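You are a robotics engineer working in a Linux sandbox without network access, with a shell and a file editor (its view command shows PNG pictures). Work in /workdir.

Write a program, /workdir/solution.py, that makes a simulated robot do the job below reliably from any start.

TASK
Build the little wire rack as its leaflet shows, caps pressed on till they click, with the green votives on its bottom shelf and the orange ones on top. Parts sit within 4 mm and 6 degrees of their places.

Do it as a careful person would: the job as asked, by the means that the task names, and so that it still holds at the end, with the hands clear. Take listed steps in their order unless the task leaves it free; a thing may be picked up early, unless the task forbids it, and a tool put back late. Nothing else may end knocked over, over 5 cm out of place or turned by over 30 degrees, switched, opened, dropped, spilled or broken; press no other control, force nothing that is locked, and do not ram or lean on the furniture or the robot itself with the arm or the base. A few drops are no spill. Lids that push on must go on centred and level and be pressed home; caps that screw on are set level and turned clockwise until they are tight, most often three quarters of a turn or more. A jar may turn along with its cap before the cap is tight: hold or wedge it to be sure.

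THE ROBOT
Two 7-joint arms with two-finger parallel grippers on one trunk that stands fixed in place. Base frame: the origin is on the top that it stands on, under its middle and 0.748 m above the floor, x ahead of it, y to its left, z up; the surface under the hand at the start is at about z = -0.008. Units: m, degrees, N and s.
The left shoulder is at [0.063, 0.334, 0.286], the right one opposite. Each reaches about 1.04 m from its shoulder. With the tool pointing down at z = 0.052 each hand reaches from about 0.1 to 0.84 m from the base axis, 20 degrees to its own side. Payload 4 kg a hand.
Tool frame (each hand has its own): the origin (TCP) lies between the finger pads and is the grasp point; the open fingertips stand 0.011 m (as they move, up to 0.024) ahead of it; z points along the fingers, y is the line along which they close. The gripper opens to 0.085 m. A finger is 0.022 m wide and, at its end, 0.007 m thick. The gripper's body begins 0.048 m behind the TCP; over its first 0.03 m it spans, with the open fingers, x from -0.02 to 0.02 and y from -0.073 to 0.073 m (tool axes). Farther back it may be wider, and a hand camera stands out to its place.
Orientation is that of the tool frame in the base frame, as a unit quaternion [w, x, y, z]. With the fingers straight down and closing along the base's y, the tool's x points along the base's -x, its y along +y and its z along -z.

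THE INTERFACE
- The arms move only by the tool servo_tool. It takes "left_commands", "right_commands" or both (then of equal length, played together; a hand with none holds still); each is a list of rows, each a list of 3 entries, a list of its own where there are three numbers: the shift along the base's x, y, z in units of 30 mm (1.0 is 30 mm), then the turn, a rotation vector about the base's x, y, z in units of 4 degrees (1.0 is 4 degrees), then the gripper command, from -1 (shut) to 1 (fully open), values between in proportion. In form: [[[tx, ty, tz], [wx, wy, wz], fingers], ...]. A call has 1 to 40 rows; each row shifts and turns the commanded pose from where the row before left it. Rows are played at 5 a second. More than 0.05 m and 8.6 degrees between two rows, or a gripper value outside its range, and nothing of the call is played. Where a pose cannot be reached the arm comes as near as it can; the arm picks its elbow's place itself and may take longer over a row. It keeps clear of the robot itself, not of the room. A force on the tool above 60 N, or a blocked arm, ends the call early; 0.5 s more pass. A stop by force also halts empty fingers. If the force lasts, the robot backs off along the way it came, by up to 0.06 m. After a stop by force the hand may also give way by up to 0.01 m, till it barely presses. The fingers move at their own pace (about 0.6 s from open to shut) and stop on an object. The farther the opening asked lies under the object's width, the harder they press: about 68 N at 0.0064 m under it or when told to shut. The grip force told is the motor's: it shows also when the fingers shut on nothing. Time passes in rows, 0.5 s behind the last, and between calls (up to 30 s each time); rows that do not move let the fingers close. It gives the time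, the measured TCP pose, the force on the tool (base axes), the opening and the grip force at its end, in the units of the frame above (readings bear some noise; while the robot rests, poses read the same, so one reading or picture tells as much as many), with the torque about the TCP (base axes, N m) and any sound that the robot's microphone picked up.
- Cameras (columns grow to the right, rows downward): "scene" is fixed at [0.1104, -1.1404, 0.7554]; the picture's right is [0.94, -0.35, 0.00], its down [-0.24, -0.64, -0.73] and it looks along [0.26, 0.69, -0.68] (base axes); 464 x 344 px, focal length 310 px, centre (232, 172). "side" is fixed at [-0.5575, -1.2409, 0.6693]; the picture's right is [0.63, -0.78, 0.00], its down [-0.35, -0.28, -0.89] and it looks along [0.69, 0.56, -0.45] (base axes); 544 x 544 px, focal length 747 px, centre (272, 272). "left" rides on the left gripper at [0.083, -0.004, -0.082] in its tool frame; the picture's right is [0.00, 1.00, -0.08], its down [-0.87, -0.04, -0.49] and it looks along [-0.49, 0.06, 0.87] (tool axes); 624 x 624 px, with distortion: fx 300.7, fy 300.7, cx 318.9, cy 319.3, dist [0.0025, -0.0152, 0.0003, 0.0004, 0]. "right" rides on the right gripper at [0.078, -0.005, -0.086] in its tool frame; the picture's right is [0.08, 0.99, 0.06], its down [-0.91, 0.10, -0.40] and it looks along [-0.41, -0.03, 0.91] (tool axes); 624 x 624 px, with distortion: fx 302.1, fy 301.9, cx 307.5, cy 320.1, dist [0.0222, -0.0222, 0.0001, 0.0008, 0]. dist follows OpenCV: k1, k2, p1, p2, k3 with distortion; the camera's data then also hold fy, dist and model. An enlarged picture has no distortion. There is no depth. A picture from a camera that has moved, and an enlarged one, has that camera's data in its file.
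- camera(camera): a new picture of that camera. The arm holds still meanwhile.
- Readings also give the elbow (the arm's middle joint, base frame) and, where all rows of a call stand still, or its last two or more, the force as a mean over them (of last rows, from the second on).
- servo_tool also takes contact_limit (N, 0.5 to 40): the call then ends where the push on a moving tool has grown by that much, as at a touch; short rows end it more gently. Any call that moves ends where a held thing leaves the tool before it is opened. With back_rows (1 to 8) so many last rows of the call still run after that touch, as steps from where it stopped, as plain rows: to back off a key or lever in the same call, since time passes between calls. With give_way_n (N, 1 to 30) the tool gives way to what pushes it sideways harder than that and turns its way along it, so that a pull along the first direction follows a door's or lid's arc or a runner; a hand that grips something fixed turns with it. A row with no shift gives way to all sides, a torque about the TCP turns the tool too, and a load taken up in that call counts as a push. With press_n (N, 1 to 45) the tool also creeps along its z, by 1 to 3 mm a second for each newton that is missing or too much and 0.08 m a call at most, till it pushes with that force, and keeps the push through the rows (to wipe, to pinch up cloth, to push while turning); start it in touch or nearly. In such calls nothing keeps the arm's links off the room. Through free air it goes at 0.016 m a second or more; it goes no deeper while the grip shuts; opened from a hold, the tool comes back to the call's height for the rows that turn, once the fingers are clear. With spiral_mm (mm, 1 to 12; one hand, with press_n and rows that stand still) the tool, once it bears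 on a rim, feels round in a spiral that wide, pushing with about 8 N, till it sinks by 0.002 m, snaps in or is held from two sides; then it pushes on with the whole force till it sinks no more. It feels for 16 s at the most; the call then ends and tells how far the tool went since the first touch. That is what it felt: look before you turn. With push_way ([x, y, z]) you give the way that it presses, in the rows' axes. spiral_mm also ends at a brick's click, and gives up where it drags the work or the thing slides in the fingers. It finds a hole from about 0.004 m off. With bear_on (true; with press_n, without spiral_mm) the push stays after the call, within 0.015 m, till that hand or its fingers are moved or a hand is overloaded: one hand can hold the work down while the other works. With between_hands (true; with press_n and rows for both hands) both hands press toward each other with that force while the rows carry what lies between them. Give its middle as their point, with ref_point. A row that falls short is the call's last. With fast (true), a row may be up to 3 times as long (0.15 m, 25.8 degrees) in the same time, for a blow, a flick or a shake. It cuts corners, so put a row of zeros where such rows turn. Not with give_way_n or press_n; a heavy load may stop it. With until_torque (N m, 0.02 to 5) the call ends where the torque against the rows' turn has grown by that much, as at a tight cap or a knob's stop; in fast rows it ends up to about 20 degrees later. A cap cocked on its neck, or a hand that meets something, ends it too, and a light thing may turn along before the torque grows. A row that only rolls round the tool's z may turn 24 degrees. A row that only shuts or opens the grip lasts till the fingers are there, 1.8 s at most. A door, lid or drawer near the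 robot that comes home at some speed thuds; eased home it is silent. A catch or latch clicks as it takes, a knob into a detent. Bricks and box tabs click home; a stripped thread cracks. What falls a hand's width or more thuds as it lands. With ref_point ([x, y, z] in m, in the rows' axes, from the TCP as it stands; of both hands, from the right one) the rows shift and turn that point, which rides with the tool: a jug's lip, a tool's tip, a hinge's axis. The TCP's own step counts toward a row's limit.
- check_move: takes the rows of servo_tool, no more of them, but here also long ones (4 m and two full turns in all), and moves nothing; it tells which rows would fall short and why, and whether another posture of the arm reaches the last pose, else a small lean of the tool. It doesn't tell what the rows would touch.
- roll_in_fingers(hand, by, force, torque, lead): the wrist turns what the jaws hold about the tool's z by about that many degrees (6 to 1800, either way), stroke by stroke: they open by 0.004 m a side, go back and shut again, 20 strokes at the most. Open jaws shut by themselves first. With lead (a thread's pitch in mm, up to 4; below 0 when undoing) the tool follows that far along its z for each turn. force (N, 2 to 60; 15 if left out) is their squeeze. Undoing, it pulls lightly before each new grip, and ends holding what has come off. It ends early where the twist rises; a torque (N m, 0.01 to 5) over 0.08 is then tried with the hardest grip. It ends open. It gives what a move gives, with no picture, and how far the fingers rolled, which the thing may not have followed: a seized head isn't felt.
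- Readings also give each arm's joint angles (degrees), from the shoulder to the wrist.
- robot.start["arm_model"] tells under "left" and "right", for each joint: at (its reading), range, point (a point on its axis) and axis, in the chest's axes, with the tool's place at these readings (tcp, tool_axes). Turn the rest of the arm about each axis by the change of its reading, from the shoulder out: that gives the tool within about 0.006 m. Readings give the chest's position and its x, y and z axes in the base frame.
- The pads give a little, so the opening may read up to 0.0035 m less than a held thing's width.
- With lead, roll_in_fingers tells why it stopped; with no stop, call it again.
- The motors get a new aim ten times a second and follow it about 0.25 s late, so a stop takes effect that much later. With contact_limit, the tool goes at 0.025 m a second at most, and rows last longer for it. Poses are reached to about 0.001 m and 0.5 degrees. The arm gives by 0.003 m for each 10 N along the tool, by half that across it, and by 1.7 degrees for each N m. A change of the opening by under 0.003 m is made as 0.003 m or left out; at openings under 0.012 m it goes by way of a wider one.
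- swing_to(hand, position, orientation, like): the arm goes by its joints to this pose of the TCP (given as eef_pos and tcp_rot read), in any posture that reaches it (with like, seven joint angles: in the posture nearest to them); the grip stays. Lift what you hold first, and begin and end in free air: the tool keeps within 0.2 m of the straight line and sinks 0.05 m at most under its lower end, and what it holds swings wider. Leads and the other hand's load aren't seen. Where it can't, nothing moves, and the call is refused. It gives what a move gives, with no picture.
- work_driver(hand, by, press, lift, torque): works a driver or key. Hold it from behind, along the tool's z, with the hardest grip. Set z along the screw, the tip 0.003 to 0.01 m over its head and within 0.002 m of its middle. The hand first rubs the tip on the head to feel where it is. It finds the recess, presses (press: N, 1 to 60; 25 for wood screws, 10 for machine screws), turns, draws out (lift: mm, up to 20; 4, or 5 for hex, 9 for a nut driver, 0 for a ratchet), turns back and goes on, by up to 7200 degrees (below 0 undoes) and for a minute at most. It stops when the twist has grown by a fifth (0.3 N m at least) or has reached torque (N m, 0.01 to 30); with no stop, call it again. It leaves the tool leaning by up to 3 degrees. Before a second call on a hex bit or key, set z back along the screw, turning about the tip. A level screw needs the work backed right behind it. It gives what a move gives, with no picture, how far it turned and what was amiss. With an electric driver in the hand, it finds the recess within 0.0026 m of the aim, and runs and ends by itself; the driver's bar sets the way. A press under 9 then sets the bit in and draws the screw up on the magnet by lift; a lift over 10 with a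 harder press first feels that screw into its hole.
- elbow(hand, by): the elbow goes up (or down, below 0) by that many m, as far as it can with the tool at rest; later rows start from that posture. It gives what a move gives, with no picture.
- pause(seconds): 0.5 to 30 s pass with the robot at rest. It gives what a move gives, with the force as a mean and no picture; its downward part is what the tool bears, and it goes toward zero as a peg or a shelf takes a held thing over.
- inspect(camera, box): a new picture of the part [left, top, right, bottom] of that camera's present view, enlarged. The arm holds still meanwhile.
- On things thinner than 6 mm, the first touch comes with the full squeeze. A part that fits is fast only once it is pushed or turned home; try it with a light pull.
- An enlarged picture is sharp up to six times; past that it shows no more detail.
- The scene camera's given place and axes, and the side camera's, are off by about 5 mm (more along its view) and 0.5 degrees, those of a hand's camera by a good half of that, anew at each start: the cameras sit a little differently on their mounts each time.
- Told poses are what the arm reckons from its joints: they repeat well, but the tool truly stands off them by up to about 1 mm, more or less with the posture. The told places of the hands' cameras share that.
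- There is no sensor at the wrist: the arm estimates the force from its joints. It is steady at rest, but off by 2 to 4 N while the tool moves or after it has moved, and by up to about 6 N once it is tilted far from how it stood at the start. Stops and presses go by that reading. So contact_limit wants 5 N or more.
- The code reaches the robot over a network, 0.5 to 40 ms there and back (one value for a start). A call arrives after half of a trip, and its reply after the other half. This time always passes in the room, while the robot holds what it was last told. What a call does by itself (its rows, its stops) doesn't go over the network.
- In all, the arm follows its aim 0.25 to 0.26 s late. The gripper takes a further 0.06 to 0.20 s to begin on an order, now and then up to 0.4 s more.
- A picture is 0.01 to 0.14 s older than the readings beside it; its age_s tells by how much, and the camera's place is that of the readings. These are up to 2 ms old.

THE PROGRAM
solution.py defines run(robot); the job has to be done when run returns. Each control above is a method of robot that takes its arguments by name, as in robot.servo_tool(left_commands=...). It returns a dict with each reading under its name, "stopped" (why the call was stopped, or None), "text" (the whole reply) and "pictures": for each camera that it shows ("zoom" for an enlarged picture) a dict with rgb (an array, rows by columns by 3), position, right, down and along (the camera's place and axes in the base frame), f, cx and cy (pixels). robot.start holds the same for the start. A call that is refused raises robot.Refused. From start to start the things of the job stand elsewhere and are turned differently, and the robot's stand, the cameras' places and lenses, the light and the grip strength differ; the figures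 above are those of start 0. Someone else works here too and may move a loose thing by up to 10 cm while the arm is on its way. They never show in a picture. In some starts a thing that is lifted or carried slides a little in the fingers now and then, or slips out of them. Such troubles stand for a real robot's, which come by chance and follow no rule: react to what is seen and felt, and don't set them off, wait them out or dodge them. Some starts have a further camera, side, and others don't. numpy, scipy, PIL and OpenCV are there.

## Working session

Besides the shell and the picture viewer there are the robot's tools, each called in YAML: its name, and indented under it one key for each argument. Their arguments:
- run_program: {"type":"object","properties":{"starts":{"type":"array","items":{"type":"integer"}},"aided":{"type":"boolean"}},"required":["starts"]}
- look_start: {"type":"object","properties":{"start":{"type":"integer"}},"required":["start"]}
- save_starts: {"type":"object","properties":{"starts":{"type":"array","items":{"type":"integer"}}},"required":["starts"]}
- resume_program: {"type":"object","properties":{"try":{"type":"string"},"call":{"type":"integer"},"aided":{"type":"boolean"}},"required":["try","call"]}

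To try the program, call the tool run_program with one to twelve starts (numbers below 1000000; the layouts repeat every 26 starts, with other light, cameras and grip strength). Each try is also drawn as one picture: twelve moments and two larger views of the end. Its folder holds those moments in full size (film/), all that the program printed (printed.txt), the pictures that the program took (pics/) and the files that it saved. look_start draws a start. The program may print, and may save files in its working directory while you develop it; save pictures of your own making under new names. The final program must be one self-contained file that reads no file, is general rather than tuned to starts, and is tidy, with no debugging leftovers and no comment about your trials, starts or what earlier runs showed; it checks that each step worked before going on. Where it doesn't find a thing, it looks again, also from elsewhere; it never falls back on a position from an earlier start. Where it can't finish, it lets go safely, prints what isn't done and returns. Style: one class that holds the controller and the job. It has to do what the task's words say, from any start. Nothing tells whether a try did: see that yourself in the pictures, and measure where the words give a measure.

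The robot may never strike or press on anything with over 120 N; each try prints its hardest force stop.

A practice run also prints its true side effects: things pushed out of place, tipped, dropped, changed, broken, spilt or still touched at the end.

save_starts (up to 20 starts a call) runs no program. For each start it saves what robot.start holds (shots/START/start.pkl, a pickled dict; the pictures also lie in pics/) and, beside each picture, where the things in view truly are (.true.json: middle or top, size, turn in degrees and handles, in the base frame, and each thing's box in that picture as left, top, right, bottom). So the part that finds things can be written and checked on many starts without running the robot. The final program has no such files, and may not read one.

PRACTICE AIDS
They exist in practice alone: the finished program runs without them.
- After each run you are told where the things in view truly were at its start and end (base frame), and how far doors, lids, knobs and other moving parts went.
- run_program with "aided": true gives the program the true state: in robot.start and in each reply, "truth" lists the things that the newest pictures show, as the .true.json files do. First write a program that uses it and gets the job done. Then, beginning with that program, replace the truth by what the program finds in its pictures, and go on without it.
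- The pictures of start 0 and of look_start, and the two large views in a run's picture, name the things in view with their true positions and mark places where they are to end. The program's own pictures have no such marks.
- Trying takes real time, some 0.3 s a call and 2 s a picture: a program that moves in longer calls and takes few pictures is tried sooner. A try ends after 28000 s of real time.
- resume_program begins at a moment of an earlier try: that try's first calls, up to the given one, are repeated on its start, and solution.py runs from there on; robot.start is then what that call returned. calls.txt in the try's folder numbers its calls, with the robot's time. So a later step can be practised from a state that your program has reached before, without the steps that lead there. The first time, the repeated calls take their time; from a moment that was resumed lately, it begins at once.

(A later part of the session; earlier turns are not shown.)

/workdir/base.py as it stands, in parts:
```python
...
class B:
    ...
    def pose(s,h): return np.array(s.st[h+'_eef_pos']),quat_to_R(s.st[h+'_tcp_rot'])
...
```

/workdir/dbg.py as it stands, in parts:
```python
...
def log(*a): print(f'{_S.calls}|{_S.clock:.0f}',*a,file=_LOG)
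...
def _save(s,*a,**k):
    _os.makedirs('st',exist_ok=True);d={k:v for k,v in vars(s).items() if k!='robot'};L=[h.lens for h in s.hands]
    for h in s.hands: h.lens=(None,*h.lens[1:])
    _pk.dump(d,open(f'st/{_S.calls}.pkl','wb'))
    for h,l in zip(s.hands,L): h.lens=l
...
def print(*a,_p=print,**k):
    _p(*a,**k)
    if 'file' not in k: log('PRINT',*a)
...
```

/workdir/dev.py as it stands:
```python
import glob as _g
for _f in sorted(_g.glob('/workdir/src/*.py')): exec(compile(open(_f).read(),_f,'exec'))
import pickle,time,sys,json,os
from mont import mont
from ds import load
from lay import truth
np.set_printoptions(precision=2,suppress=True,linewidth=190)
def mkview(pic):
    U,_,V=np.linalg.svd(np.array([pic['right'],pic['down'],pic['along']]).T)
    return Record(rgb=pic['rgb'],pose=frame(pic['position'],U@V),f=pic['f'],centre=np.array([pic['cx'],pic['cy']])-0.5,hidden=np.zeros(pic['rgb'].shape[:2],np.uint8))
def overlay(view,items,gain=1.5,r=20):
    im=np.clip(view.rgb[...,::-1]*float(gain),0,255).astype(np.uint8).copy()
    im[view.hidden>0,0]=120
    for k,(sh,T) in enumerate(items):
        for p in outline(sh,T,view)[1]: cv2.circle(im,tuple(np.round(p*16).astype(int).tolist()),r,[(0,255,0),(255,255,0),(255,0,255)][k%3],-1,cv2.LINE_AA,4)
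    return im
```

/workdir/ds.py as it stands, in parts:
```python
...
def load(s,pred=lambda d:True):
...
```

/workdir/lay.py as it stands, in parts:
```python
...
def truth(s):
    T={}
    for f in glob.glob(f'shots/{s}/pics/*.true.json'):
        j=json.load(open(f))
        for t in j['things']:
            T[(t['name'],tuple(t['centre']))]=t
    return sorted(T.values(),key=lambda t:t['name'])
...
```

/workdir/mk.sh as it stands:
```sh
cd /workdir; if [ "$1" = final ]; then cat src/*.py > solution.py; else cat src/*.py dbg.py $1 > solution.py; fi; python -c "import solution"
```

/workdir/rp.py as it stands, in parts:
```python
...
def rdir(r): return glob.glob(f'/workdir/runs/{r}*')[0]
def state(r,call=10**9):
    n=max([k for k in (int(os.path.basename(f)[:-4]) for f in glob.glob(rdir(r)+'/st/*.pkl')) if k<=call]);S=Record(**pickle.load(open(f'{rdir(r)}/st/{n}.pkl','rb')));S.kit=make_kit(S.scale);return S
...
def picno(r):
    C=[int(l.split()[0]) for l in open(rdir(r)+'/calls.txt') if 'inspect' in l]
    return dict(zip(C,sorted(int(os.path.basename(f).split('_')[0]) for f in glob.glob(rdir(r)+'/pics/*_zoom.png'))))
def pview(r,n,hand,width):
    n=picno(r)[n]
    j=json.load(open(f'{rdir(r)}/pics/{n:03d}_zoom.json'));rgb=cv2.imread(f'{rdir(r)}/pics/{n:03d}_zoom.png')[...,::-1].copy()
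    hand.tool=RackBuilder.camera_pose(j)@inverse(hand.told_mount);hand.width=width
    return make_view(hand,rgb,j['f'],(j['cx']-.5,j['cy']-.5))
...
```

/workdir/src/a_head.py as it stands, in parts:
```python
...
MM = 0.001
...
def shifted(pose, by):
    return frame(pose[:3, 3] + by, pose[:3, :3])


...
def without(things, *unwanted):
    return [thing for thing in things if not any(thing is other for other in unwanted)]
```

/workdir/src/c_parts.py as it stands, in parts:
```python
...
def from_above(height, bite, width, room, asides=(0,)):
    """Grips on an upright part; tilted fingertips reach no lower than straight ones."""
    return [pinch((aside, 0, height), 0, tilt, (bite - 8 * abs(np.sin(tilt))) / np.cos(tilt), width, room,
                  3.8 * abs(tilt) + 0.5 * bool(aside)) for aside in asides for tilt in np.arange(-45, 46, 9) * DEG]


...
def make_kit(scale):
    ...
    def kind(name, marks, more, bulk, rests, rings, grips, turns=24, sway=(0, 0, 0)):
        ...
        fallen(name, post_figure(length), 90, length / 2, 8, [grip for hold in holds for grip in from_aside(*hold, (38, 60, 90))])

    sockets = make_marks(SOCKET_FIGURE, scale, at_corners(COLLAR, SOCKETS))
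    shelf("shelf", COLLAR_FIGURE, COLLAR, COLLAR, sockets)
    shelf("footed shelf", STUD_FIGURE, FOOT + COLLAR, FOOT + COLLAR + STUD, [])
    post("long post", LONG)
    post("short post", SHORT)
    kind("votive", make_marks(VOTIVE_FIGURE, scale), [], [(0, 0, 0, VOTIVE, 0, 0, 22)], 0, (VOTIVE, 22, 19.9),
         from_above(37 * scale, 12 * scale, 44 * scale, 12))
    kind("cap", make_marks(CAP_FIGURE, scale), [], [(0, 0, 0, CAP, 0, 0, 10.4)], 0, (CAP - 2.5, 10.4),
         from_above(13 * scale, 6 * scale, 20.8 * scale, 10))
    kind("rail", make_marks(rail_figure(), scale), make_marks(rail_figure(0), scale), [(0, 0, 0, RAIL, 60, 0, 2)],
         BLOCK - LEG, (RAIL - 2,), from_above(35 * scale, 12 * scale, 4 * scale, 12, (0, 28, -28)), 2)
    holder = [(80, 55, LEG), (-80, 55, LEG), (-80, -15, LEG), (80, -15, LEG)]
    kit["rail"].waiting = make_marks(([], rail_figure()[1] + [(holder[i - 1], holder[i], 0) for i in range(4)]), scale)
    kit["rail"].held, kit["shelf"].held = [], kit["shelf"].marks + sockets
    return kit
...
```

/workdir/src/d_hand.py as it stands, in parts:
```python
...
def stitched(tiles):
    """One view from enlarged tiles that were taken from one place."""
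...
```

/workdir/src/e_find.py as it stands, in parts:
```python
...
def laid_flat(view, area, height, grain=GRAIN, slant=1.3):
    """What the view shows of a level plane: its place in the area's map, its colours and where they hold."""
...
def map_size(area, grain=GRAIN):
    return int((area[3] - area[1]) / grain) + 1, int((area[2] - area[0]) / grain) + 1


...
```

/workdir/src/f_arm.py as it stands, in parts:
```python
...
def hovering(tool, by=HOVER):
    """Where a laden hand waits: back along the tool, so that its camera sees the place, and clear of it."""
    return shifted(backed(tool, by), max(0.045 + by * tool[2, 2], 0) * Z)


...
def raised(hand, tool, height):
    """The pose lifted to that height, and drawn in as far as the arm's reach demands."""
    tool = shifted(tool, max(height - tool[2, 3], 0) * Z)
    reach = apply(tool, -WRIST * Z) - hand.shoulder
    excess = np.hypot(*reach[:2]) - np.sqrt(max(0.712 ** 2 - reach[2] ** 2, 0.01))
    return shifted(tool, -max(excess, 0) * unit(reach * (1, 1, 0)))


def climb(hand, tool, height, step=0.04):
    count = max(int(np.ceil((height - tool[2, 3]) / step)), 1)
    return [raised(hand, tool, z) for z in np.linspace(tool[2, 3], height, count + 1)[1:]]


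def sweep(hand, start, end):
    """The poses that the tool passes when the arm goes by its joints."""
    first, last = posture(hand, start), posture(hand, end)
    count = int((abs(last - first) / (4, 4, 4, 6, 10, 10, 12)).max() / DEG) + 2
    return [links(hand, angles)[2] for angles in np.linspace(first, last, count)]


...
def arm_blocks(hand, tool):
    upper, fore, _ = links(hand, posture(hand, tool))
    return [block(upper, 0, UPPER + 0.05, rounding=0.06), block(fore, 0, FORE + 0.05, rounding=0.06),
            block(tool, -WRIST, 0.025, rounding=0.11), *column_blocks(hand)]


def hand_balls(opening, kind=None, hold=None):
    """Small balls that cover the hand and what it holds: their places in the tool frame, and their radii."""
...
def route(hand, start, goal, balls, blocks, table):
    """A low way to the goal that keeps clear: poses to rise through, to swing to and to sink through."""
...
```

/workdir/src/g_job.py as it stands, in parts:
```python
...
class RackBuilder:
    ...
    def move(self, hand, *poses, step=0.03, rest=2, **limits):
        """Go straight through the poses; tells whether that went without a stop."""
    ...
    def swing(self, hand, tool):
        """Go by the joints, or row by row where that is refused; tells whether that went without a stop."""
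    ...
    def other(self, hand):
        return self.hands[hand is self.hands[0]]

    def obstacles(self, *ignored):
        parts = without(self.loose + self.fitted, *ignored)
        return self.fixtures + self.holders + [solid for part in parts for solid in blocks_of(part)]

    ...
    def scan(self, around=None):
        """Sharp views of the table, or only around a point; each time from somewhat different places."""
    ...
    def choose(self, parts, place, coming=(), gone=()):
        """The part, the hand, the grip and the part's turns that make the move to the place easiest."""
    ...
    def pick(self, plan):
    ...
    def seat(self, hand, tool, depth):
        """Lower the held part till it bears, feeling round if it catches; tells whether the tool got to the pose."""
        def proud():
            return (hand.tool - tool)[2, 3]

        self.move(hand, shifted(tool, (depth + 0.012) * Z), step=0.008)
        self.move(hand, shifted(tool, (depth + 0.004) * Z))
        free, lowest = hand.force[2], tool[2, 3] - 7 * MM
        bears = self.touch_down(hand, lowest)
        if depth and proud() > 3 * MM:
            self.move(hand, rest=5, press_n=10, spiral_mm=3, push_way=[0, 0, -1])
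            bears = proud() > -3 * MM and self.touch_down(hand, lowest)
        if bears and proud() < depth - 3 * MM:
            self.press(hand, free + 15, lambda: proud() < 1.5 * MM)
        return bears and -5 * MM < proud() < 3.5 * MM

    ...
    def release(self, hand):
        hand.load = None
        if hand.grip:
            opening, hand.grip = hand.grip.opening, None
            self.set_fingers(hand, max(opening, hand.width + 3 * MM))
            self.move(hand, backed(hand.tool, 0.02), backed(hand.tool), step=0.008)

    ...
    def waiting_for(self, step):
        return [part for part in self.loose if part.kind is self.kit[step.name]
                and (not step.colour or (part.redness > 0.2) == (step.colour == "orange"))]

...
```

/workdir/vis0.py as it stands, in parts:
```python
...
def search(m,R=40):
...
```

View /workdir/v/ov.png

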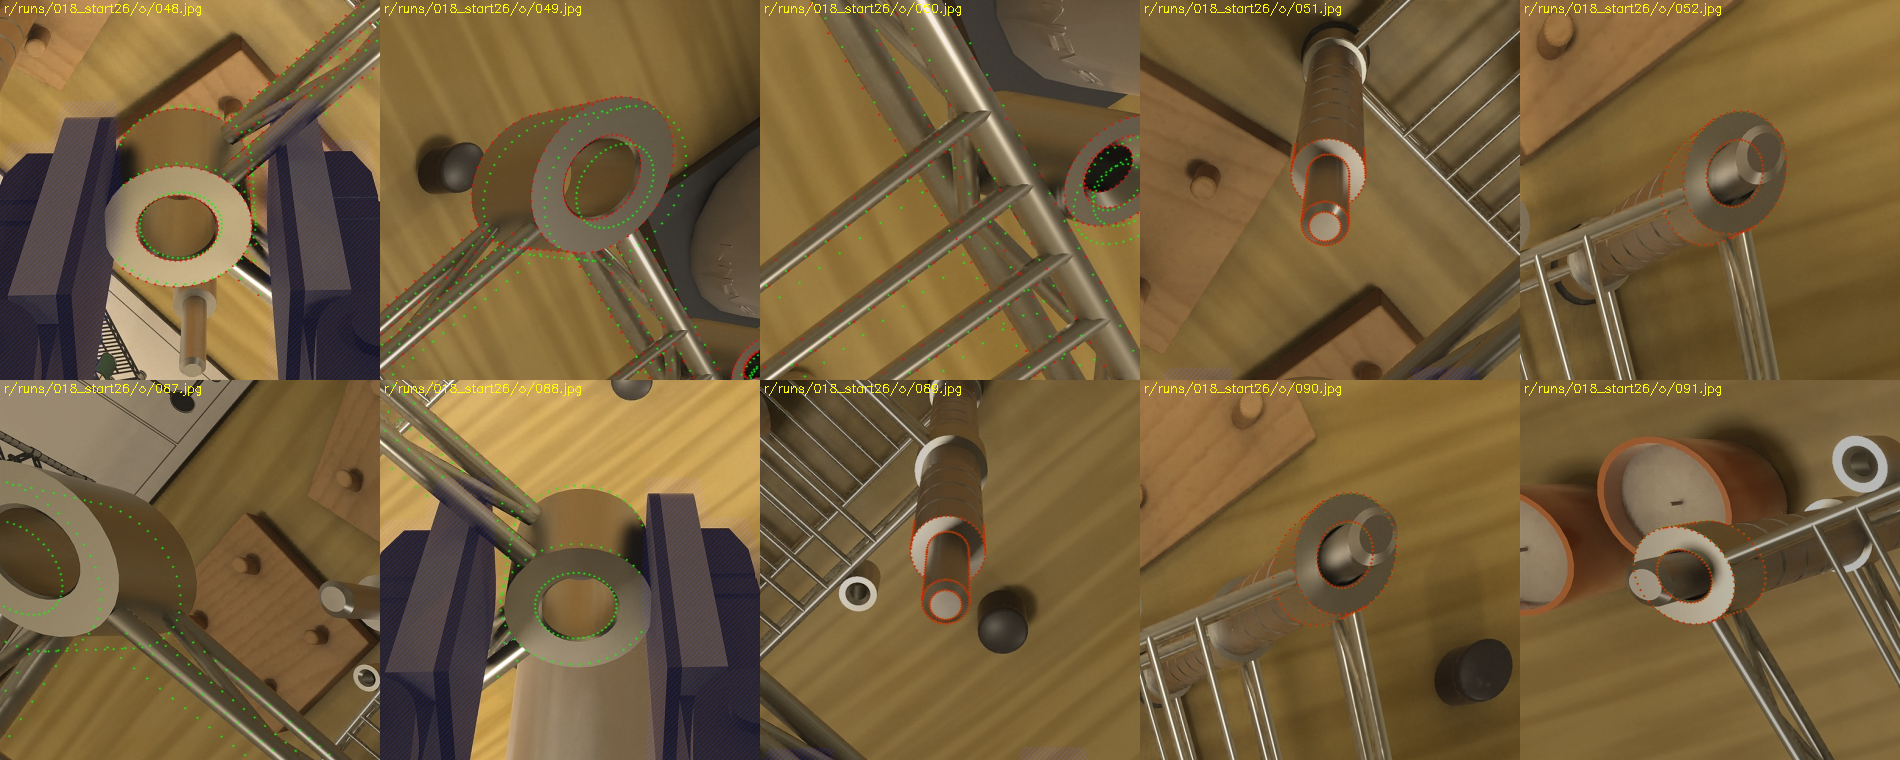

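```bash
cd /workdir && python - <<'E'
p='src/c_parts.py';s=open(p).read()
s=s.replace("from_above(37 * scale, 12 * scale, 44 * scale, 12))","from_above(29 * scale, 12 * scale, 44 * scale, 12))")
open(p,'w').write(s)
p='src/g_job.py';s=open(p).read()
s=s.replace('''        self.move(hand, shifted(tool, (depth + 0.012) * Z), step=0.008)
        self.move(hand, shifted(tool, (depth + 0.004) * Z))
''','''        self.move(hand, shifted(tool, (depth + 0.04) * Z), step=0.008)
        if not all(self.move(hand, shifted(tool, (depth + gap) * Z), step=0.004, contact_limit=8) for gap in (0.012, 0.004)):
            return False
''')
open(p,'w').write(s)
E
cat > t4.py <<'E'

def _assemble(s):
    R=np.random.default_rng(_START);log('PICS0',_S.calls)
    for k in (5,5,5,0,0,3,3,1,7,7,6):
        st=s.steps[k];place=st.places[R.integers(len(st.places))];P=s.choose(s.waiting_for(st),place);h=P.hand
        s.loose=without(s.loose,P.part)
        try:
            s.pick(P);o=s.other(h);goal=hovering(s.rack.pose@P.place@P.grip.pose)
            up,sw,down=route(h,h.tool,goal,hand_balls(h.width,h.load.kind,h.hold),s.obstacles()+arm_blocks(o,o.tool),s.table);u=R.random()
            if u<.35: z=R.uniform(h.tool[2,3],up[-1][2,3]);s.move(h,*climb(h,h.tool,z));rest=[raised(h,h.tool,z+.05)]
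            else:
                s.move(h,*up);W=sweep(h,h.tool,sw[0]);i=R.integers(len(W));s.swing(h,W[i]);rest=W[i:i+4]
            log('DROP',P.part.kind.name,h.load.pose[:3,3]/MM,round(u,2));h.load=None;h.opening=h.width+.008;h.grip=None;s.move(h,*rest,rest=5)
        except Setback as e: h.load=None;s.release(h)
    log('PICS1',_S.calls);s.scans=0;s.scan();_save(s)
    _pk.dump(s.robot.camera(camera='scene')['truth'],open('truth.pkl','wb'))
RackBuilder.assemble=_assemble;RackBuilder.clear_site=lambda s:None
E
sh mk.sh t4.py
```

```text
(no output)
```

run_program:
  starts: [1,3,4,6,8,10,13,16,18,20,22,24]
  aided: true

```text
start 1: the program ran to its end; ended at 424 s after 374 calls; force stops 0; side effects: rack post10 was dropped, not set down; picture: runs/019_start1/film.png
truly, at the start (base frame, m): footed wire shelf middle [0.241, -0.279, 0.012], turned 89.0 degrees; long post middle [0.432, -0.382, 0.069], turned -128.0 degrees; long post middle [0.479, -0.256, 0.069], turned 105.0 degrees; long post middle [0.425, -0.349, 0.069], turned 130.0 degrees; long post middle [0.385, -0.323, 0.069], turned 78.0 degrees; small wire shelf middle [0.261, -0.048, 0.002], turned -3.0 degrees; short post middle [0.399, -0.375, 0.055], turned -159.0 degrees; short post middle [0.492, -0.284, 0.055], turned -135.0 degrees; short post middle [0.442, -0.22, 0.055], turned 123.0 degrees; short post middle [0.458, -0.284, 0.055], turned -138.0 degrees; small wire shelf middle [0.185, -0.548, 0.002], turned 73.0 degrees; guard rail middle [0.459, -0.537, 0.021], turned 78.0 degrees; guard rail middle [0.42, -0.529, 0.021], turned 78.0 degrees; green votive middle [0.471, -0.014, 0.02], turned -97.0 degrees; green votive middle [0.609, -0.058, 0.02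], turned 69.0 degrees; orange votive middle [0.431, -0.065, 0.02], turned 166.0 degrees
truly, at the end (base frame, m): footed wire shelf middle [0.241, -0.279, 0.012], turned 89.0 degrees; long post middle [0.433, -0.382, 0.069], turned -139.0 degrees; long post middle [0.479, -0.256, 0.069], turned 105.0 degrees; long post middle [0.394, -0.281, 0.01], turned 178.0 degrees; long post middle [0.298, -0.455, 0.003], turned 14.0 degrees; small wire shelf middle [0.261, -0.048, 0.002], turned -3.0 degrees; short post middle [0.336, -0.387, 0.041], turned -131.0 degrees; short post middle [0.492, -0.284, 0.055], turned -135.0 degrees; short post middle [0.368, -0.358, 0.018], turned 111.0 degrees; short post middle [0.459, -0.284, 0.055], turned -138.0 degrees; small wire shelf middle [0.185, -0.548, 0.002], turned 74.0 degrees; guard rail middle [0.315, -0.568, -0.003], turned -27.0 degrees; guard rail middle [0.421, -0.529, 0.021], turned 78.0 degrees; green votive middle [0.295, -0.276, 0.036], turned -164.0 degrees; green votive middle [0.609, -0.058, 0.02], turned 69.0 degrees; orange votive middle [0.241, -0.243, 0.04], turned 135.0 degrees
The rack is built and stocked.

start 3: the program ran to its end; ended at 431 s after 380 calls; force stops 0; side effects: rack votive0 was dropped, not set down; rack post01 was dropped, not set down; rack votive3 was dropped, not set down; rack post11 was dropped, not set down; picture: runs/019_start3/film.png
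truly, at the start (base frame, m): footed wire shelf middle [0.267, -0.254, 0.012], turned -91.0 degrees; long post middle [0.461, -0.379, 0.072], turned -14.0 degrees; long post middle [0.433, -0.2, 0.072], turned -106.0 degrees; long post middle [0.441, -0.159, 0.072], turned -111.0 degrees; long post middle [0.395, -0.212, 0.072], turned -26.0 degrees; small wire shelf middle [0.204, 0.008, 0.001], turned 89.0 degrees; short post middle [0.393, -0.371, 0.058], turned -142.0 degrees; short post middle [0.41, -0.337, 0.058], turned 65.0 degrees; short post middle [0.405, -0.177, 0.058], turned 130.0 degrees; short post middle [0.442, -0.346, 0.058], turned -54.0 degrees; small wire shelf middle [0.167, -0.525, 0.001], turned -5.0 degrees; guard rail middle [0.462, -0.567, 0.022], turned 97.0 degrees; guard rail middle [0.42, -0.572, 0.022], turned 97.0 degrees; green votive middle [0.541, 0.086, 0.02], turned 180.0 degrees; green votive middle [0.433, -0.277, 0.02], turned 119.0 degrees; orange votive middle [0.469, -0.041, 0.02], turned -89.0 degrees
truly, at the end (base frame, m): footed wire shelf middle [0.266, -0.254, 0.012], turned -90.0 degrees; long post middle [0.461, -0.38, 0.072], turned -14.0 degrees; long post middle [0.359, -0.274, 0.002], turned 176.0 degrees; long post middle [0.387, -0.083, 0.003], turned -145.0 degrees; long post middle [0.402, -0.223, 0.073], turned -26.0 degrees; small wire shelf middle [0.204, 0.008, 0.001], turned 89.0 degrees; short post middle [0.394, -0.371, 0.058], turned -142.0 degrees; short post middle [0.346, -0.36, 0.043], turned 46.0 degrees; short post middle [0.406, -0.178, 0.058], turned 130.0 degrees; short post middle [0.485, -0.377, 0.014], turned -162.0 degrees; small wire shelf middle [0.167, -0.525, 0.001],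 turned -5.0 degrees; guard rail middle [0.374, -0.287, 0.016], turned 119.0 degrees; guard rail middle [0.42, -0.572, 0.022], turned 97.0 degrees; green votive middle [0.351, -0.168, 0.027], turned -123.0 degrees; green votive middle [0.433, -0.277, 0.02], turned 119.0 degrees; orange votive middle [0.482, -0.033, 0.02], turned -92.0 degrees
The rack is built and stocked.

start 4: the program ran to its end; ended at 381 s after 359 calls; force stops 0; side effects: rack post12 was dropped, not set down; picture: runs/019_start4/film.png
truly, at the start (base frame, m): footed wire shelf middle [0.334, -0.411, 0.016], turned -93.0 degrees; long post middle [0.454, -0.318, 0.072], turned -4.0 degrees; long post middle [0.487, -0.31, 0.072], turned -166.0 degrees; long post middle [0.455, -0.489, 0.072], turned -25.0 degrees; long post middle [0.44, -0.525, 0.072], turned -81.0 degrees; small wire shelf middle [0.166, -0.126, 0.006], turned -73.0 degrees; short post middle [0.488, -0.356, 0.059], turned -72.0 degrees; short post middle [0.445, -0.368, 0.059], turned 15.0 degrees; short post middle [0.502, -0.552, 0.059], turned -8.0 degrees; short post middle [0.491, -0.512, 0.059], turned -8.0 degrees; small wire shelf middle [0.099, -0.594, 0.006], turned -173.0 degrees; guard rail middle [0.475, -0.708, 0.025], turned 108.0 degrees; guard rail middle [0.438, -0.72, 0.025], turned 108.0 degrees; green votive middle [0.368, -0.175, 0.024], turned -86.0 degrees; green votive middle [0.461, -0.142, 0.024], turned -114.0 degrees; orange votive middle [0.471, -0.207, 0.024], turned -140.0 degrees
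truly, at the end (base frame, m): footed wire shelf middle [0.334, -0.411, 0.016], turned -93.0 degrees; long post middle [0.409, -0.335, 0.025], turned -67.0 degrees; long post middle [0.396, -0.206, 0.007], turned 79.0 degrees; long post middle [0.455, -0.489, 0.072], turned -25.0 degrees; long post middle [0.44, -0.525, 0.072], turned -81.0 degrees; small wire shelf middle [0.166, -0.126, 0.006], turned -73.0 degrees; short post middle [0.478, -0.456, 0.014], turned -147.0 degrees; short post middle [0.446, -0.371, 0.059], turned 15.0 degrees; short post middle [0.502, -0.552, 0.059], turned -19.0 degrees; short post middle [0.491, -0.512, 0.059], turned -8.0 degrees; small wire shelf middle [0.099, -0.594, 0.006], turned -173.0 degrees; guard rail middle [0.348, -0.558, 0.013], turned 115.0 degrees; guard rail middle [0.438, -0.72, 0.025], turned 108.0 degrees; green votive middle [0.368, -0.173, 0.024], turned -85.0 degrees; green votive middle [0.332, -0.445, 0.043], turned -160.0 degrees; orange votive middle [0.384, -0.024, 0.02], turned 129.0 degrees
The rack is built and stocked.

start 6: the program ran to its end; ended at 417 s after 370 calls; force stops 0; side effects: rack votive2 was dropped, not set down; rack post03 was dropped, not set down; rack post10 was dropped, not set down; rack votive1 was dropped, not set down; rack post00 was dropped, not set down; rack post12 was dropped, not set down; picture: runs/019_start6/film.png
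truly, at the start (base frame, m): footed wire shelf middle [0.268, -0.065, 0.01], turned 16.0 degrees; long post middle [0.477, -0.069, 0.071], turned -77.0 degrees; long post middle [0.494, 0.012, 0.071], turned 160.0 degrees; long post middle [0.493, -0.173, 0.071], turned 138.0 degrees; long post middle [0.457, -0.181, 0.071], turned -168.0 degrees; small wire shelf middle [0.271, 0.21, -0.001], turned -93.0 degrees; short post middle [0.508, -0.018, 0.056], turned -137.0 degrees; short post middle [0.522, -0.161, 0.056], turned -112.0 degrees; short post middle [0.457, -0.029, 0.056], turned 145.0 degrees; short post middle [0.505, -0.204, 0.056], turned 153.0 degrees; small wire shelf middle [0.344, -0.367, -0.001], turned -86.0 degrees; guard rail middle [0.503, -0.383, 0.02], turned 97.0 degrees; guard rail middle [0.46, -0.388, 0.02], turned 97.0 degrees; green votive middle [0.44, 0.274, 0.018], turned 177.0 degrees; green votive middle [0.418, 0.167, 0.018], turned -87.0 degrees; orange votive middle [0.493, 0.137, 0.018], turned 85.0 degrees
truly, at the end (base frame, m): footed wire shelf middle [0.269, -0.07, 0.01], turned 14.0 degrees; long post middle [0.478, -0.068, 0.071], turned -66.0 degrees; long post middle [0.494, 0.012, 0.071], turned 160.0 degrees; long post middle [0.493, -0.173, 0.071], turned 138.0 degrees; long post middle [0.454, -0.181, 0.071], turned -178.0 degrees; small wire shelf middle [0.271, 0.211, -0.001], turned -93.0 degrees; short post middle [0.435, -0.047, 0.0], turned 28.0 degrees; short post middle [0.522, -0.161, 0.056], turned -112.0 degrees; short post middle [0.453, -0.032, 0.056], turned 168.0 degrees; short post middle [0.51, -0.208, 0.056], turned 146.0 degrees; small wire shelf middle [0.344, -0.367, -0.001], turned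 -86.0 degrees; guard rail middle [0.451, -0.159, 0.023], turned 145.0 degrees; guard rail middle [0.46, -0.388, 0.02], turned 97.0 degrees; green votive middle [0.44, 0.274, 0.018], turned 177.0 degrees; green votive middle [0.408, 0.132, 0.014], turned -26.0 degrees; orange votive middle [0.259, 0.375, 0.018], turned 107.0 degrees
The rack is built and stocked.

start 8: the program ran to its end; ended at 366 s after 353 calls; force stops 0; side effects: rack votive3 was dropped, not set down; picture: runs/019_start8/film.png
truly, at the start (base frame, m): footed wire shelf middle [0.363, -0.423, 0.01], turned -87.0 degrees; long post middle [0.509, -0.478, 0.064], turned -1.0 degrees; long post middle [0.468, -0.355, 0.064], turned -18.0 degrees; long post middle [0.5, -0.356, 0.064], turned 13.0 degrees; long post middle [0.492, -0.515, 0.064], turned 93.0 degrees; small wire shelf middle [0.22, -0.192, 0.0], turned -111.0 degrees; short post middle [0.514, -0.533, 0.05], turned 41.0 degrees; short post middle [0.521, -0.31, 0.05], turned -19.0 degrees; short post middle [0.455, -0.305, 0.05], turned 10.0 degrees; short post middle [0.473, -0.495, 0.05], turned 100.0 degrees; small wire shelf middle [0.364, -0.705, 0.0], turned -91.0 degrees; guard rail middle [0.568, -0.673, 0.019], turned 100.0 degrees; guard rail middle [0.531, -0.68, 0.019], turned 100.0 degrees; green votive middle [0.373, -0.279, 0.017], turned -76.0 degrees; green votive middle [0.506, -0.201, 0.017], turned -110.0 degrees; orange votive middle [0.546, -0.02, 0.017], turned -12.0 degrees
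truly, at the end (base frame, m): footed wire shelf middle [0.363, -0.423, 0.01], turned -87.0 degrees; long post middle [0.509, -0.478, 0.064], turned -1.0 degrees; long post middle [0.412, -0.335, 0.02], turned -85.0 degrees; long post middle [0.4, -0.351, 0.02], turned -105.0 degrees; long post middle [0.492, -0.515, 0.064], turned 93.0 degrees; small wire shelf middle [0.22, -0.192, 0.0], turned -111.0 degrees; short post middle [0.514, -0.533, 0.05], turned 41.0 degrees; short post middle [0.305, -0.328, 0.056], turned 4.0 degrees; short post middle [0.399, -0.29, 0.001], turned 130.0 degrees; short post middle [0.473, -0.495, 0.05], turned 100.0 degrees; small wire shelf middle [0.364, -0.705, 0.0], turned -91.0 degrees; guard rail middle [0.568, -0.673, 0.019], turned 100.0 degrees; guard rail middle [0.531, -0.68, 0.019], turned 100.0 degrees; green votive middle [0.373, -0.278, 0.017], turned -77.0 degrees; green votive middle [0.524, -0.163, 0.017], turned 55.0 degrees; orange votive middle [0.547, -0.075, 0.017], turned -70.0 degrees
The rack is built and stocked.

start 10: the program ran to its end; ended at 406 s after 373 calls; force stops 0; side effects: rack post01 was dropped, not set down; rack votive3 was dropped, not set down; rack votive2 was dropped, not set down; rack post02 was dropped, not set down; picture: runs/019_start10/film.png
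truly, at the start (base frame, m): footed wire shelf middle [0.209, -0.279, 0.009], turned 95.0 degrees; long post middle [0.466, -0.385, 0.068], turned 127.0 degrees; long post middle [0.456, -0.343, 0.068], turned -69.0 degrees; long post middle [0.419, -0.349, 0.068], turned -143.0 degrees; long post middle [0.443, -0.403, 0.068], turned -147.0 degrees; small wire shelf middle [0.218, 0.014, -0.002], turned -178.0 degrees; short post middle [0.495, -0.198, 0.053], turned -111.0 degrees; short post middle [0.485, -0.165, 0.053], turned -60.0 degrees; short post middle [0.45, -0.174, 0.053], turned 165.0 degrees; short post middle [0.435, -0.211, 0.053], turned 156.0 degrees; small wire shelf middle [0.203, -0.531, -0.002], turned 5.0 degrees; guard rail middle [0.42, -0.541, 0.018], turned 88.0 degrees; guard rail middle [0.379, -0.539, 0.018], turned 88.0 degrees; green votive middle [0.417, 0.026, 0.017], turned 105.0 degrees; green votive middle [0.477, -0.017, 0.017], turned 36.0 degrees; orange votive middle [0.604, 0.043, 0.017], turned 44.0 degrees
truly, at the end (base frame, m): footed wire shelf middle [0.209, -0.279, 0.009], turned 95.0 degrees; long post middle [0.466, -0.385, 0.068], turned 127.0 degrees; long post middle [0.279, -0.171, 0.054], turned -10.0 degrees; long post middle [0.16, -0.211, 0.02], turned -176.0 degrees; long post middle [0.443, -0.403, 0.068], turned -148.0 degrees; small wire shelf middle [0.218, 0.014, -0.002], turned -178.0 degrees; short post middle [0.495, -0.198, 0.053], turned -111.0 degrees; short post middle [0.485, -0.165, 0.053], turned -60.0 degrees; short post middle [0.409, -0.267, 0.039], turned 153.0 degrees; short post middle [0.236, -0.396, 0.039], turned 91.0 degrees; small wire shelf middle [0.203, -0.531, -0.002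], turned 5.0 degrees; guard rail middle [0.421, -0.541, 0.018], turned 88.0 degrees; guard rail middle [0.327, -0.482, 0.0], turned 96.0 degrees; green votive middle [0.414, 0.024, 0.017], turned 104.0 degrees; green votive middle [0.477, -0.017, 0.017], turned 36.0 degrees; orange votive middle [0.522, 0.072, 0.013], turned 55.0 degrees
The rack is built and stocked.

start 13: the program ran to its end; ended at 391 s after 364 calls; force stops 0; side effects: rack votive3 was dropped, not set down; rack post01 was dropped, not set down; rack post02 was dropped, not set down; rack votive2 was dropped, not set down; picture: runs/019_start13/film.png
truly, at the start (base frame, m): footed wire shelf middle [0.209, -0.026, 0.016], turned 84.0 degrees; long post middle [0.449, 0.067, 0.076], turned -129.0 degrees; long post middle [0.446, 0.017, 0.076], turned 51.0 degrees; long post middle [0.359, -0.179, 0.076], turned -56.0 degrees; long post middle [0.361, -0.228, 0.076], turned 98.0 degrees; small wire shelf middle [0.245, 0.208, 0.006], turned 171.0 degrees; short post middle [0.473, 0.085, 0.061], turned -68.0 degrees; short post middle [0.397, -0.165, 0.061], turned -6.0 degrees; short post middle [0.418, -0.209, 0.061], turned -110.0 degrees; short post middle [0.472, 0.043, 0.061], turned 55.0 degrees; small wire shelf middle [0.195, -0.304, 0.006], turned -94.0 degrees; guard rail middle [0.511, -0.311, 0.026], turned 83.0 degrees; guard rail middle [0.47, -0.306, 0.026], turned 83.0 degrees; green votive middle [0.475, 0.266, 0.024], turned -129.0 degrees; green votive middle [0.436, -0.082, 0.024], turned -155.0 degrees; orange votive middle [0.562, 0.26, 0.024], turned 12.0 degrees
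truly, at the end (base frame, m): footed wire shelf middle [0.209, -0.026, 0.016], turned 84.0 degrees; long post middle [0.449, 0.067, 0.076], turned -129.0 degrees; long post middle [0.476, -0.053, 0.007], turned 26.0 degrees; long post middle [0.29, -0.217, 0.019], turned -59.0 degrees; long post middle [0.362, -0.228, 0.076], turned 98.0 degrees; small wire shelf middle [0.245, 0.208, 0.006], turned 171.0 degrees; short post middle [0.473, 0.085, 0.061], turned -68.0 degrees; short post middle [0.399, -0.163, 0.061], turned -20.0 degrees; short post middle [0.251, -0.105, 0.027], turned -26.0 degrees; short post middle [0.472, 0.043, 0.061], turned 55.0 degrees; small wire shelf middle [0.194, -0.304, 0.006], turned -94.0 degrees; guard rail middle [0.51, -0.311, 0.026], turned 84.0 degrees; guard rail middle [0.446, -0.241, 0.009], turned 75.0 degrees; green votive middle [0.475, 0.266, 0.024], turned -129.0 degrees; green votive middle [0.434, -0.088, 0.024], turned -156.0 degrees; orange votive middle [0.558, 0.259, 0.024], turned 13.0 degrees
The rack is built and stocked.

start 16: the program ran to its end; ended at 372 s after 357 calls; force stops 0; side effects: rack votive1 was dropped, not set down; rack post00 was dropped, not set down; rack post03 was dropped, not set down; rack post11 was dropped, not set down; rack votive2 was dropped, not set down; picture: runs/019_start16/film.png
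truly, at the start (base frame, m): footed wire shelf middle [0.293, -0.43, 0.009], turned -93.0 degrees; long post middle [0.462, -0.533, 0.066], turned -88.0 degrees; long post middle [0.415, -0.354, 0.066], turned -53.0 degrees; long post middle [0.445, -0.31, 0.066], turned -116.0 degrees; long post middle [0.416, -0.523, 0.066], turned 19.0 degrees; small wire shelf middle [0.228, -0.115, -0.002], turned -78.0 degrees; short post middle [0.466, -0.33, 0.052], turned -40.0 degrees; short post middle [0.443, -0.483, 0.052], turned 171.0 degrees; short post middle [0.469, -0.5, 0.052], turned 43.0 degrees; short post middle [0.407, -0.317, 0.052], turned -12.0 degrees; small wire shelf middle [0.059, -0.627, -0.002], turned -5.0 degrees; guard rail middle [0.401, -0.69, 0.018], turned 72.0 degrees; guard rail middle [0.362, -0.678, 0.018], turned 72.0 degrees; green votive middle [0.374, -0.236, 0.017], turned -63.0 degrees; green votive middle [0.453, -0.175, 0.017], turned 103.0 degrees; orange votive middle [0.473, -0.027, 0.017], turned -132.0 degrees
truly, at the end (base frame, m): footed wire shelf middle [0.293, -0.43, 0.009], turned -94.0 degrees; long post middle [0.464, -0.533, 0.066], turned -94.0 degrees; long post middle [0.415, -0.354, 0.066], turned -53.0 degrees; long post middle [0.445, -0.31, 0.066], turned -116.0 degrees; long post middle [0.415, -0.596, -0.001], turned 60.0 degrees; small wire shelf middle [0.228, -0.115, -0.002], turned -78.0 degrees; short post middle [0.466, -0.33, 0.052], turned -40.0 degrees; short post middle [0.426, -0.458, 0.038], turned 152.0 degrees; short post middle [0.47, -0.5, 0.052], turned 43.0 degrees; short post middle [0.407, -0.317, 0.052], turned -12.0 degrees; small wire shelf middle [0.059, -0.627, -0.002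], turned -5.0 degrees; guard rail middle [0.365, -0.523, 0.002], turned 75.0 degrees; guard rail middle [0.361, -0.678, 0.018], turned 72.0 degrees; green votive middle [0.374, -0.236, 0.017], turned -63.0 degrees; green votive middle [0.483, -0.232, 0.013], turned -160.0 degrees; orange votive middle [0.48, -0.057, 0.013], turned -156.0 degrees
The rack is built and stocked.

start 18: the program ran to its end; ended at 451 s after 385 calls; force stops 0; side effects: rack votive2 was dropped, not set down; picture: runs/019_start18/film.png
truly, at the start (base frame, m): footed wire shelf middle [0.225, -0.308, 0.012], turned -102.0 degrees; long post middle [0.358, -0.255, 0.065], turned -177.0 degrees; long post middle [0.381, -0.534, 0.065], turned 39.0 degrees; long post middle [0.344, -0.49, 0.065], turned -101.0 degrees; long post middle [0.357, -0.314, 0.065], turned -4.0 degrees; small wire shelf middle [0.191, -0.104, 0.002], turned -8.0 degrees; short post middle [0.37, -0.287, 0.052], turned 167.0 degrees; short post middle [0.387, -0.242, 0.052], turned 178.0 degrees; short post middle [0.415, -0.478, 0.052], turned -55.0 degrees; short post middle [0.371, -0.506, 0.052], turned 44.0 degrees; small wire shelf middle [0.206, -0.604, 0.002], turned 70.0 degrees; guard rail middle [0.42, -0.661, 0.02], turned 78.0 degrees; guard rail middle [0.384, -0.653, 0.02], turned 78.0 degrees; green votive middle [0.398, -0.399, 0.019], turned 53.0 degrees; green votive middle [0.409, 0.006, 0.019], turned 14.0 degrees; orange votive middle [0.278, 0.042, 0.019], turned -84.0 degrees
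truly, at the end (base frame, m): footed wire shelf middle [0.225, -0.308, 0.012], turned -102.0 degrees; long post middle [0.189, -0.309, 0.022], turned 166.0 degrees; long post middle [0.379, -0.533, 0.065], turned 14.0 degrees; long post middle [0.344, -0.49, 0.065], turned -101.0 degrees; long post middle [0.357, -0.314, 0.065], turned -4.0 degrees; small wire shelf middle [0.191, -0.104, 0.002], turned -8.0 degrees; short post middle [0.37, -0.287, 0.052], turned 166.0 degrees; short post middle [0.202, -0.126, 0.016], turned -14.0 degrees; short post middle [0.255, -0.268, 0.022], turned -12.0 degrees; short post middle [0.371, -0.506, 0.052], turned 44.0 degrees; small wire shelf middle [0.206, -0.604, 0.002], turned 70.0 degrees; guard rail middle [0.421, -0.661, 0.02], turned 78.0 degrees; guard rail middle [0.317, -0.358, 0.01], turned 153.0 degrees; green votive middle [0.398, -0.4, 0.019], turned 53.0 degrees; green votive middle [0.41, 0.007, 0.019], turned 14.0 degrees; orange votive middle [0.308, -0.292, 0.021], turned -107.0 degrees
The rack is built and stocked.

start 20: the program ran to its end; ended at 393 s after 363 calls; force stops 0; side effects: rack votive0 was dropped, not set down; picture: runs/019_start20/film.png
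truly, at the start (base frame, m): footed wire shelf middle [0.282, -0.087, 0.014], turned -93.0 degrees; long post middle [0.385, -0.247, 0.067], turned -154.0 degrees; long post middle [0.436, -0.031, 0.067], turned 150.0 degrees; long post middle [0.416, -0.012, 0.067], turned -178.0 degrees; long post middle [0.423, -0.276, 0.067], turned -54.0 degrees; small wire shelf middle [0.335, 0.197, 0.004], turned -126.0 degrees; short post middle [0.454, -0.053, 0.054], turned -56.0 degrees; short post middle [0.478, 0.007, 0.054], turned -94.0 degrees; short post middle [0.42, -0.22, 0.054], turned 17.0 degrees; short post middle [0.446, -0.255, 0.054], turned -52.0 degrees; small wire shelf middle [0.23, -0.365, 0.004], turned 93.0 degrees; guard rail middle [0.514, -0.381, 0.022], turned 105.0 degrees; guard rail middle [0.478, -0.391, 0.022], turned 105.0 degrees; green votive middle [0.56, 0.151, 0.021], turned -108.0 degrees; green votive middle [0.536, 0.242, 0.021], turned -124.0 degrees; orange votive middle [0.469, 0.108, 0.021], turned -84.0 degrees
truly, at the end (base frame, m): footed wire shelf middle [0.281, -0.087, 0.014], turned -93.0 degrees; long post middle [0.388, -0.054, 0.005], turned 169.0 degrees; long post middle [0.436, -0.031, 0.067], turned 150.0 degrees; long post middle [0.416, -0.012, 0.067], turned -178.0 degrees; long post middle [0.338, 0.009, 0.073], turned 28.0 degrees; small wire shelf middle [0.335, 0.197, 0.004], turned -126.0 degrees; short post middle [0.454, -0.053, 0.054], turned -56.0 degrees; short post middle [0.503, 0.073, 0.005], turned -76.0 degrees; short post middle [0.419, -0.22, 0.054], turned 17.0 degrees; short post middle [0.389, -0.264, 0.018], turned -81.0 degrees; small wire shelf middle [0.23, -0.365, 0.004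], turned 93.0 degrees; guard rail middle [0.514, -0.381, 0.022], turned 105.0 degrees; guard rail middle [0.478, -0.39, 0.022], turned 105.0 degrees; green votive middle [0.453, 0.039, 0.021], turned -109.0 degrees; green votive middle [0.536, 0.242, 0.021], turned -124.0 degrees; orange votive middle [0.416, 0.135, 0.017], turned 101.0 degrees
The rack is built and stocked.

start 22: the program ran to its end; ended at 404 s after 373 calls; force stops 0; side effects: rack cap1 was dropped, not set down; picture: runs/019_start22/film.png
truly, at the start (base frame, m): footed wire shelf middle [0.292, -0.305, 0.01], turned -93.0 degrees; long post middle [0.367, -0.567, 0.066], turned 115.0 degrees; long post middle [0.37, -0.531, 0.066], turned 175.0 degrees; long post middle [0.434, -0.294, 0.066], turned -9.0 degrees; long post middle [0.337, -0.551, 0.066], turned -66.0 degrees; small wire shelf middle [0.231, -0.055, -0.001], turned 172.0 degrees; short post middle [0.481, -0.3, 0.052], turned 17.0 degrees; short post middle [0.489, -0.258, 0.052], turned -10.0 degrees; short post middle [0.437, -0.26, 0.052], turned 30.0 degrees; short post middle [0.351, -0.508, 0.052], turned -165.0 degrees; small wire shelf middle [0.039, -0.544, -0.001], turned 97.0 degrees; guard rail middle [0.429, -0.681, 0.018], turned 99.0 degrees; guard rail middle [0.39, -0.687, 0.018], turned 99.0 degrees; green votive middle [0.432, -0.395, 0.017], turned -121.0 degrees; green votive middle [0.403, -0.196, 0.017], turned -169.0 degrees; orange votive middle [0.484, -0.177, 0.017], turned -137.0 degrees
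truly, at the end (base frame, m): footed wire shelf middle [0.291, -0.305, 0.01], turned -93.0 degrees; long post middle [0.367, -0.567, 0.066], turned 115.0 degrees; long post middle [0.37, -0.531, 0.066], turned 175.0 degrees; long post middle [0.435, -0.295, 0.066], turned -28.0 degrees; long post middle [0.345, -0.53, 0.066], turned -50.0 degrees; small wire shelf middle [0.231, -0.055, -0.001], turned 172.0 degrees; short post middle [0.478, -0.303, 0.052], turned 12.0 degrees; short post middle [0.518, -0.186, 0.0], turned -3.0 degrees; short post middle [0.488, -0.229, 0.0], turned -117.0 degrees; short post middle [0.351, -0.508, 0.052], turned -165.0 degrees; small wire shelf middle [0.039, -0.544, -0.001], turned 97.0 degrees; guard rail middle [0.429, -0.68, 0.018], turned 99.0 degrees; guard rail middle [0.391, -0.687, 0.018], turned 99.0 degrees; green votive middle [0.432, -0.395, 0.017], turned -121.0 degrees; green votive middle [0.263, -0.212, 0.031], turned -157.0 degrees; orange votive middle [0.267, -0.333, 0.033], turned 62.0 degrees
The rack is built and stocked.

start 24: the program ran to its end; ended at 410 s after 360 calls; force stops 0; side effects: rack post01 was dropped, not set down; picture: runs/019_start24/film.png
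truly, at the start (base frame, m): footed wire shelf middle [0.172, 0.049, 0.012], turned 80.0 degrees; long post middle [0.478, 0.109, 0.066], turned -2.0 degrees; long post middle [0.491, -0.062, 0.066], turned 141.0 degrees; long post middle [0.448, -0.048, 0.066], turned 178.0 degrees; long post middle [0.42, 0.127, 0.066], turned 96.0 degrees; small wire shelf middle [0.205, 0.339, 0.002], turned -81.0 degrees; short post middle [0.429, 0.082, 0.053], turned -99.0 degrees; short post middle [0.415, -0.087, 0.053], turned 154.0 degrees; short post middle [0.449, -0.086, 0.053], turned -180.0 degrees; short post middle [0.453, 0.138, 0.053], turned -10.0 degrees; small wire shelf middle [0.302, -0.227, 0.002], turned -80.0 degrees; guard rail middle [0.476, -0.26, 0.02], turned 80.0 degrees; guard rail middle [0.439, -0.253, 0.02], turned 80.0 degrees; green votive middle [0.481, 0.008, 0.019], turned 152.0 degrees; green votive middle [0.538, 0.37, 0.019], turned 82.0 degrees; orange votive middle [0.376, 0.093, 0.019], turned 164.0 degrees
truly, at the end (base frame, m): footed wire shelf middle [0.172, 0.049, 0.012], turned 80.0 degrees; long post middle [0.478, 0.109, 0.066], turned -2.0 degrees; long post middle [0.49, -0.064, 0.066], turned 162.0 degrees; long post middle [0.418, -0.003, 0.003], turned 83.0 degrees; long post middle [0.42, 0.127, 0.066], turned 96.0 degrees; small wire shelf middle [0.205, 0.339, 0.002], turned -81.0 degrees; short post middle [0.429, 0.082, 0.053], turned -99.0 degrees; short post middle [0.335, 0.039, 0.039], turned -168.0 degrees; short post middle [0.436, -0.154, 0.003], turned 66.0 degrees; short post middle [0.453, 0.138, 0.053], turned -10.0 degrees; small wire shelf middle [0.302, -0.227, 0.002], turned -80.0 degrees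; guard rail middle [0.477, -0.26, 0.02], turned 80.0 degrees; guard rail middle [0.439, -0.253, 0.02], turned 80.0 degrees; green votive middle [0.484, 0.013, 0.019], turned 153.0 degrees; green votive middle [0.538, 0.37, 0.019], turned 82.0 degrees; orange votive middle [0.374, 0.096, 0.015], turned 70.0 degrees
The rack is built and stocked.
```

```bash
cd /workdir && cat > dd.py <<'E'
from rp import *
DS=[1,3,4,6,8,10,13,16,18,20,22,24]
def scans(r,lo,hi):
    S=state(r);C=[c for c in picno(r) if lo<c<=hi];groups=[]
    for c in C:
        if groups and groups[-1][-1]==c-1: groups[-1].append(c)
        else: groups.append([c])
    L={int(l.split('|')[0]):l for l in open(rdir(r)+'/log.txt') if re.match(r'\d+\|\d+     s',l)};V=[]
    for g in groups:
        if len(g)<6: continue
        l=L[g[0]-1];h=S.hands[l.split()[2]=='l'];w=float(re.search(r' w ([\d.]+) ',l)[1])*MM
        V.append(stitched([pview(r,c,h,w) for c in g[-6:]]))
    return V
def dropset(n,old=True):
    r=f'019_start{n}/';T=open(rdir(r)+'/log.txt').read();a,b=(int(re.search(f'PICS{i} (\\d+)',T)[1]) for i in (0,1))
    return state(r),old and scans(r,0,a)[:12],scans(r,b,9999),pickle.load(open(rdir(r)+'/truth.pkl','rb'))
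def mosaic(V,area,z,grain=.001):
    im=np.zeros((*map_size(area,grain),3),np.uint8);best=np.full(im.shape[:2],9.);v_,u_=np.indices(best.shape)
    for v in V:
        if f:=laid_flat(v,area,z,grain):
            w,rgb,seen=f;d=np.hypot(area[0]+u_[w]*grain-v.pose[0,3],area[1]+v_[w]*grain-v.pose[1,3])+9*(seen==0);m=d<best[w];im[w][m]=rgb[m];best[w][m]=d[m]
    return np.clip(im[...,::-1]*(130/np.median(im.max(2))),0,255).astype(np.uint8)
if __name__=='__main__':
    ims=[]
    for n in DS:
        S,_,V,T=dropset(n,0);c=S.rack.pose[:3,3];ims.append(mosaic(V,np.array([.1,c[1]-.36,.66,c[1]+.44]),S.table+.012,.0008))
    print([t for t in T if 'post' in t['name']][2])
    for k in (0,1): cv2.imwrite(f'v/d{k}.png',np.vstack([np.hstack([cv2.resize(i,(620,886),interpolation=cv2.INTER_AREA) for i in ims[6*k+j:6*k+j+3]]) for j in (0,3)]))
E
python dd.py
```

```text
Traceback (most recent call last):
  File "/workdir/dd.py", line 26, in <module>
    S,_,V,T=dropset(n,0);c=S.rack.pose[:3,3];ims.append(mosaic(V,np.array([.1,c[1]-.36,.66,c[1]+.44]),S.table+.012,.0008))
            ~~~~~~~^^^^^
  File "/workdir/dd.py", line 15, in dropset
    r=f'019_start{n}/';T=open(rdir(r)+'/log.txt').read();a,b=(int(re.search(f'PICS{i} (\\d+)',T)[1]) for i in (0,1))
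                         ~~~~^^^^^^^^^^^^^^^^^^^^
NotADirectoryError: [Errno 20] Not a directory: '/workdir/runs/019_start1/log.txt/log.txt'
```

View /workdir/v/d0.png

```text
The path /workdir/v/d0.png does not exist. Please provide a valid path.
```

```bash
cd /workdir && sed -i "s|def rdir(r): .*|def rdir(r): return f'/workdir/runs/{r}'|" rp.py && sed -i "s|019_start{n}/'|019_start{n}'|" dd.py && python dd.py
```

```text
{'name': 'long post', 'centre': [0.418, -0.003, 0.003], 'size': [0.015, 0.015, 0.115], 'yaw': 83.0, 'tilt': 90, 'foot_top_z': [-0.007, 0.013]}
```

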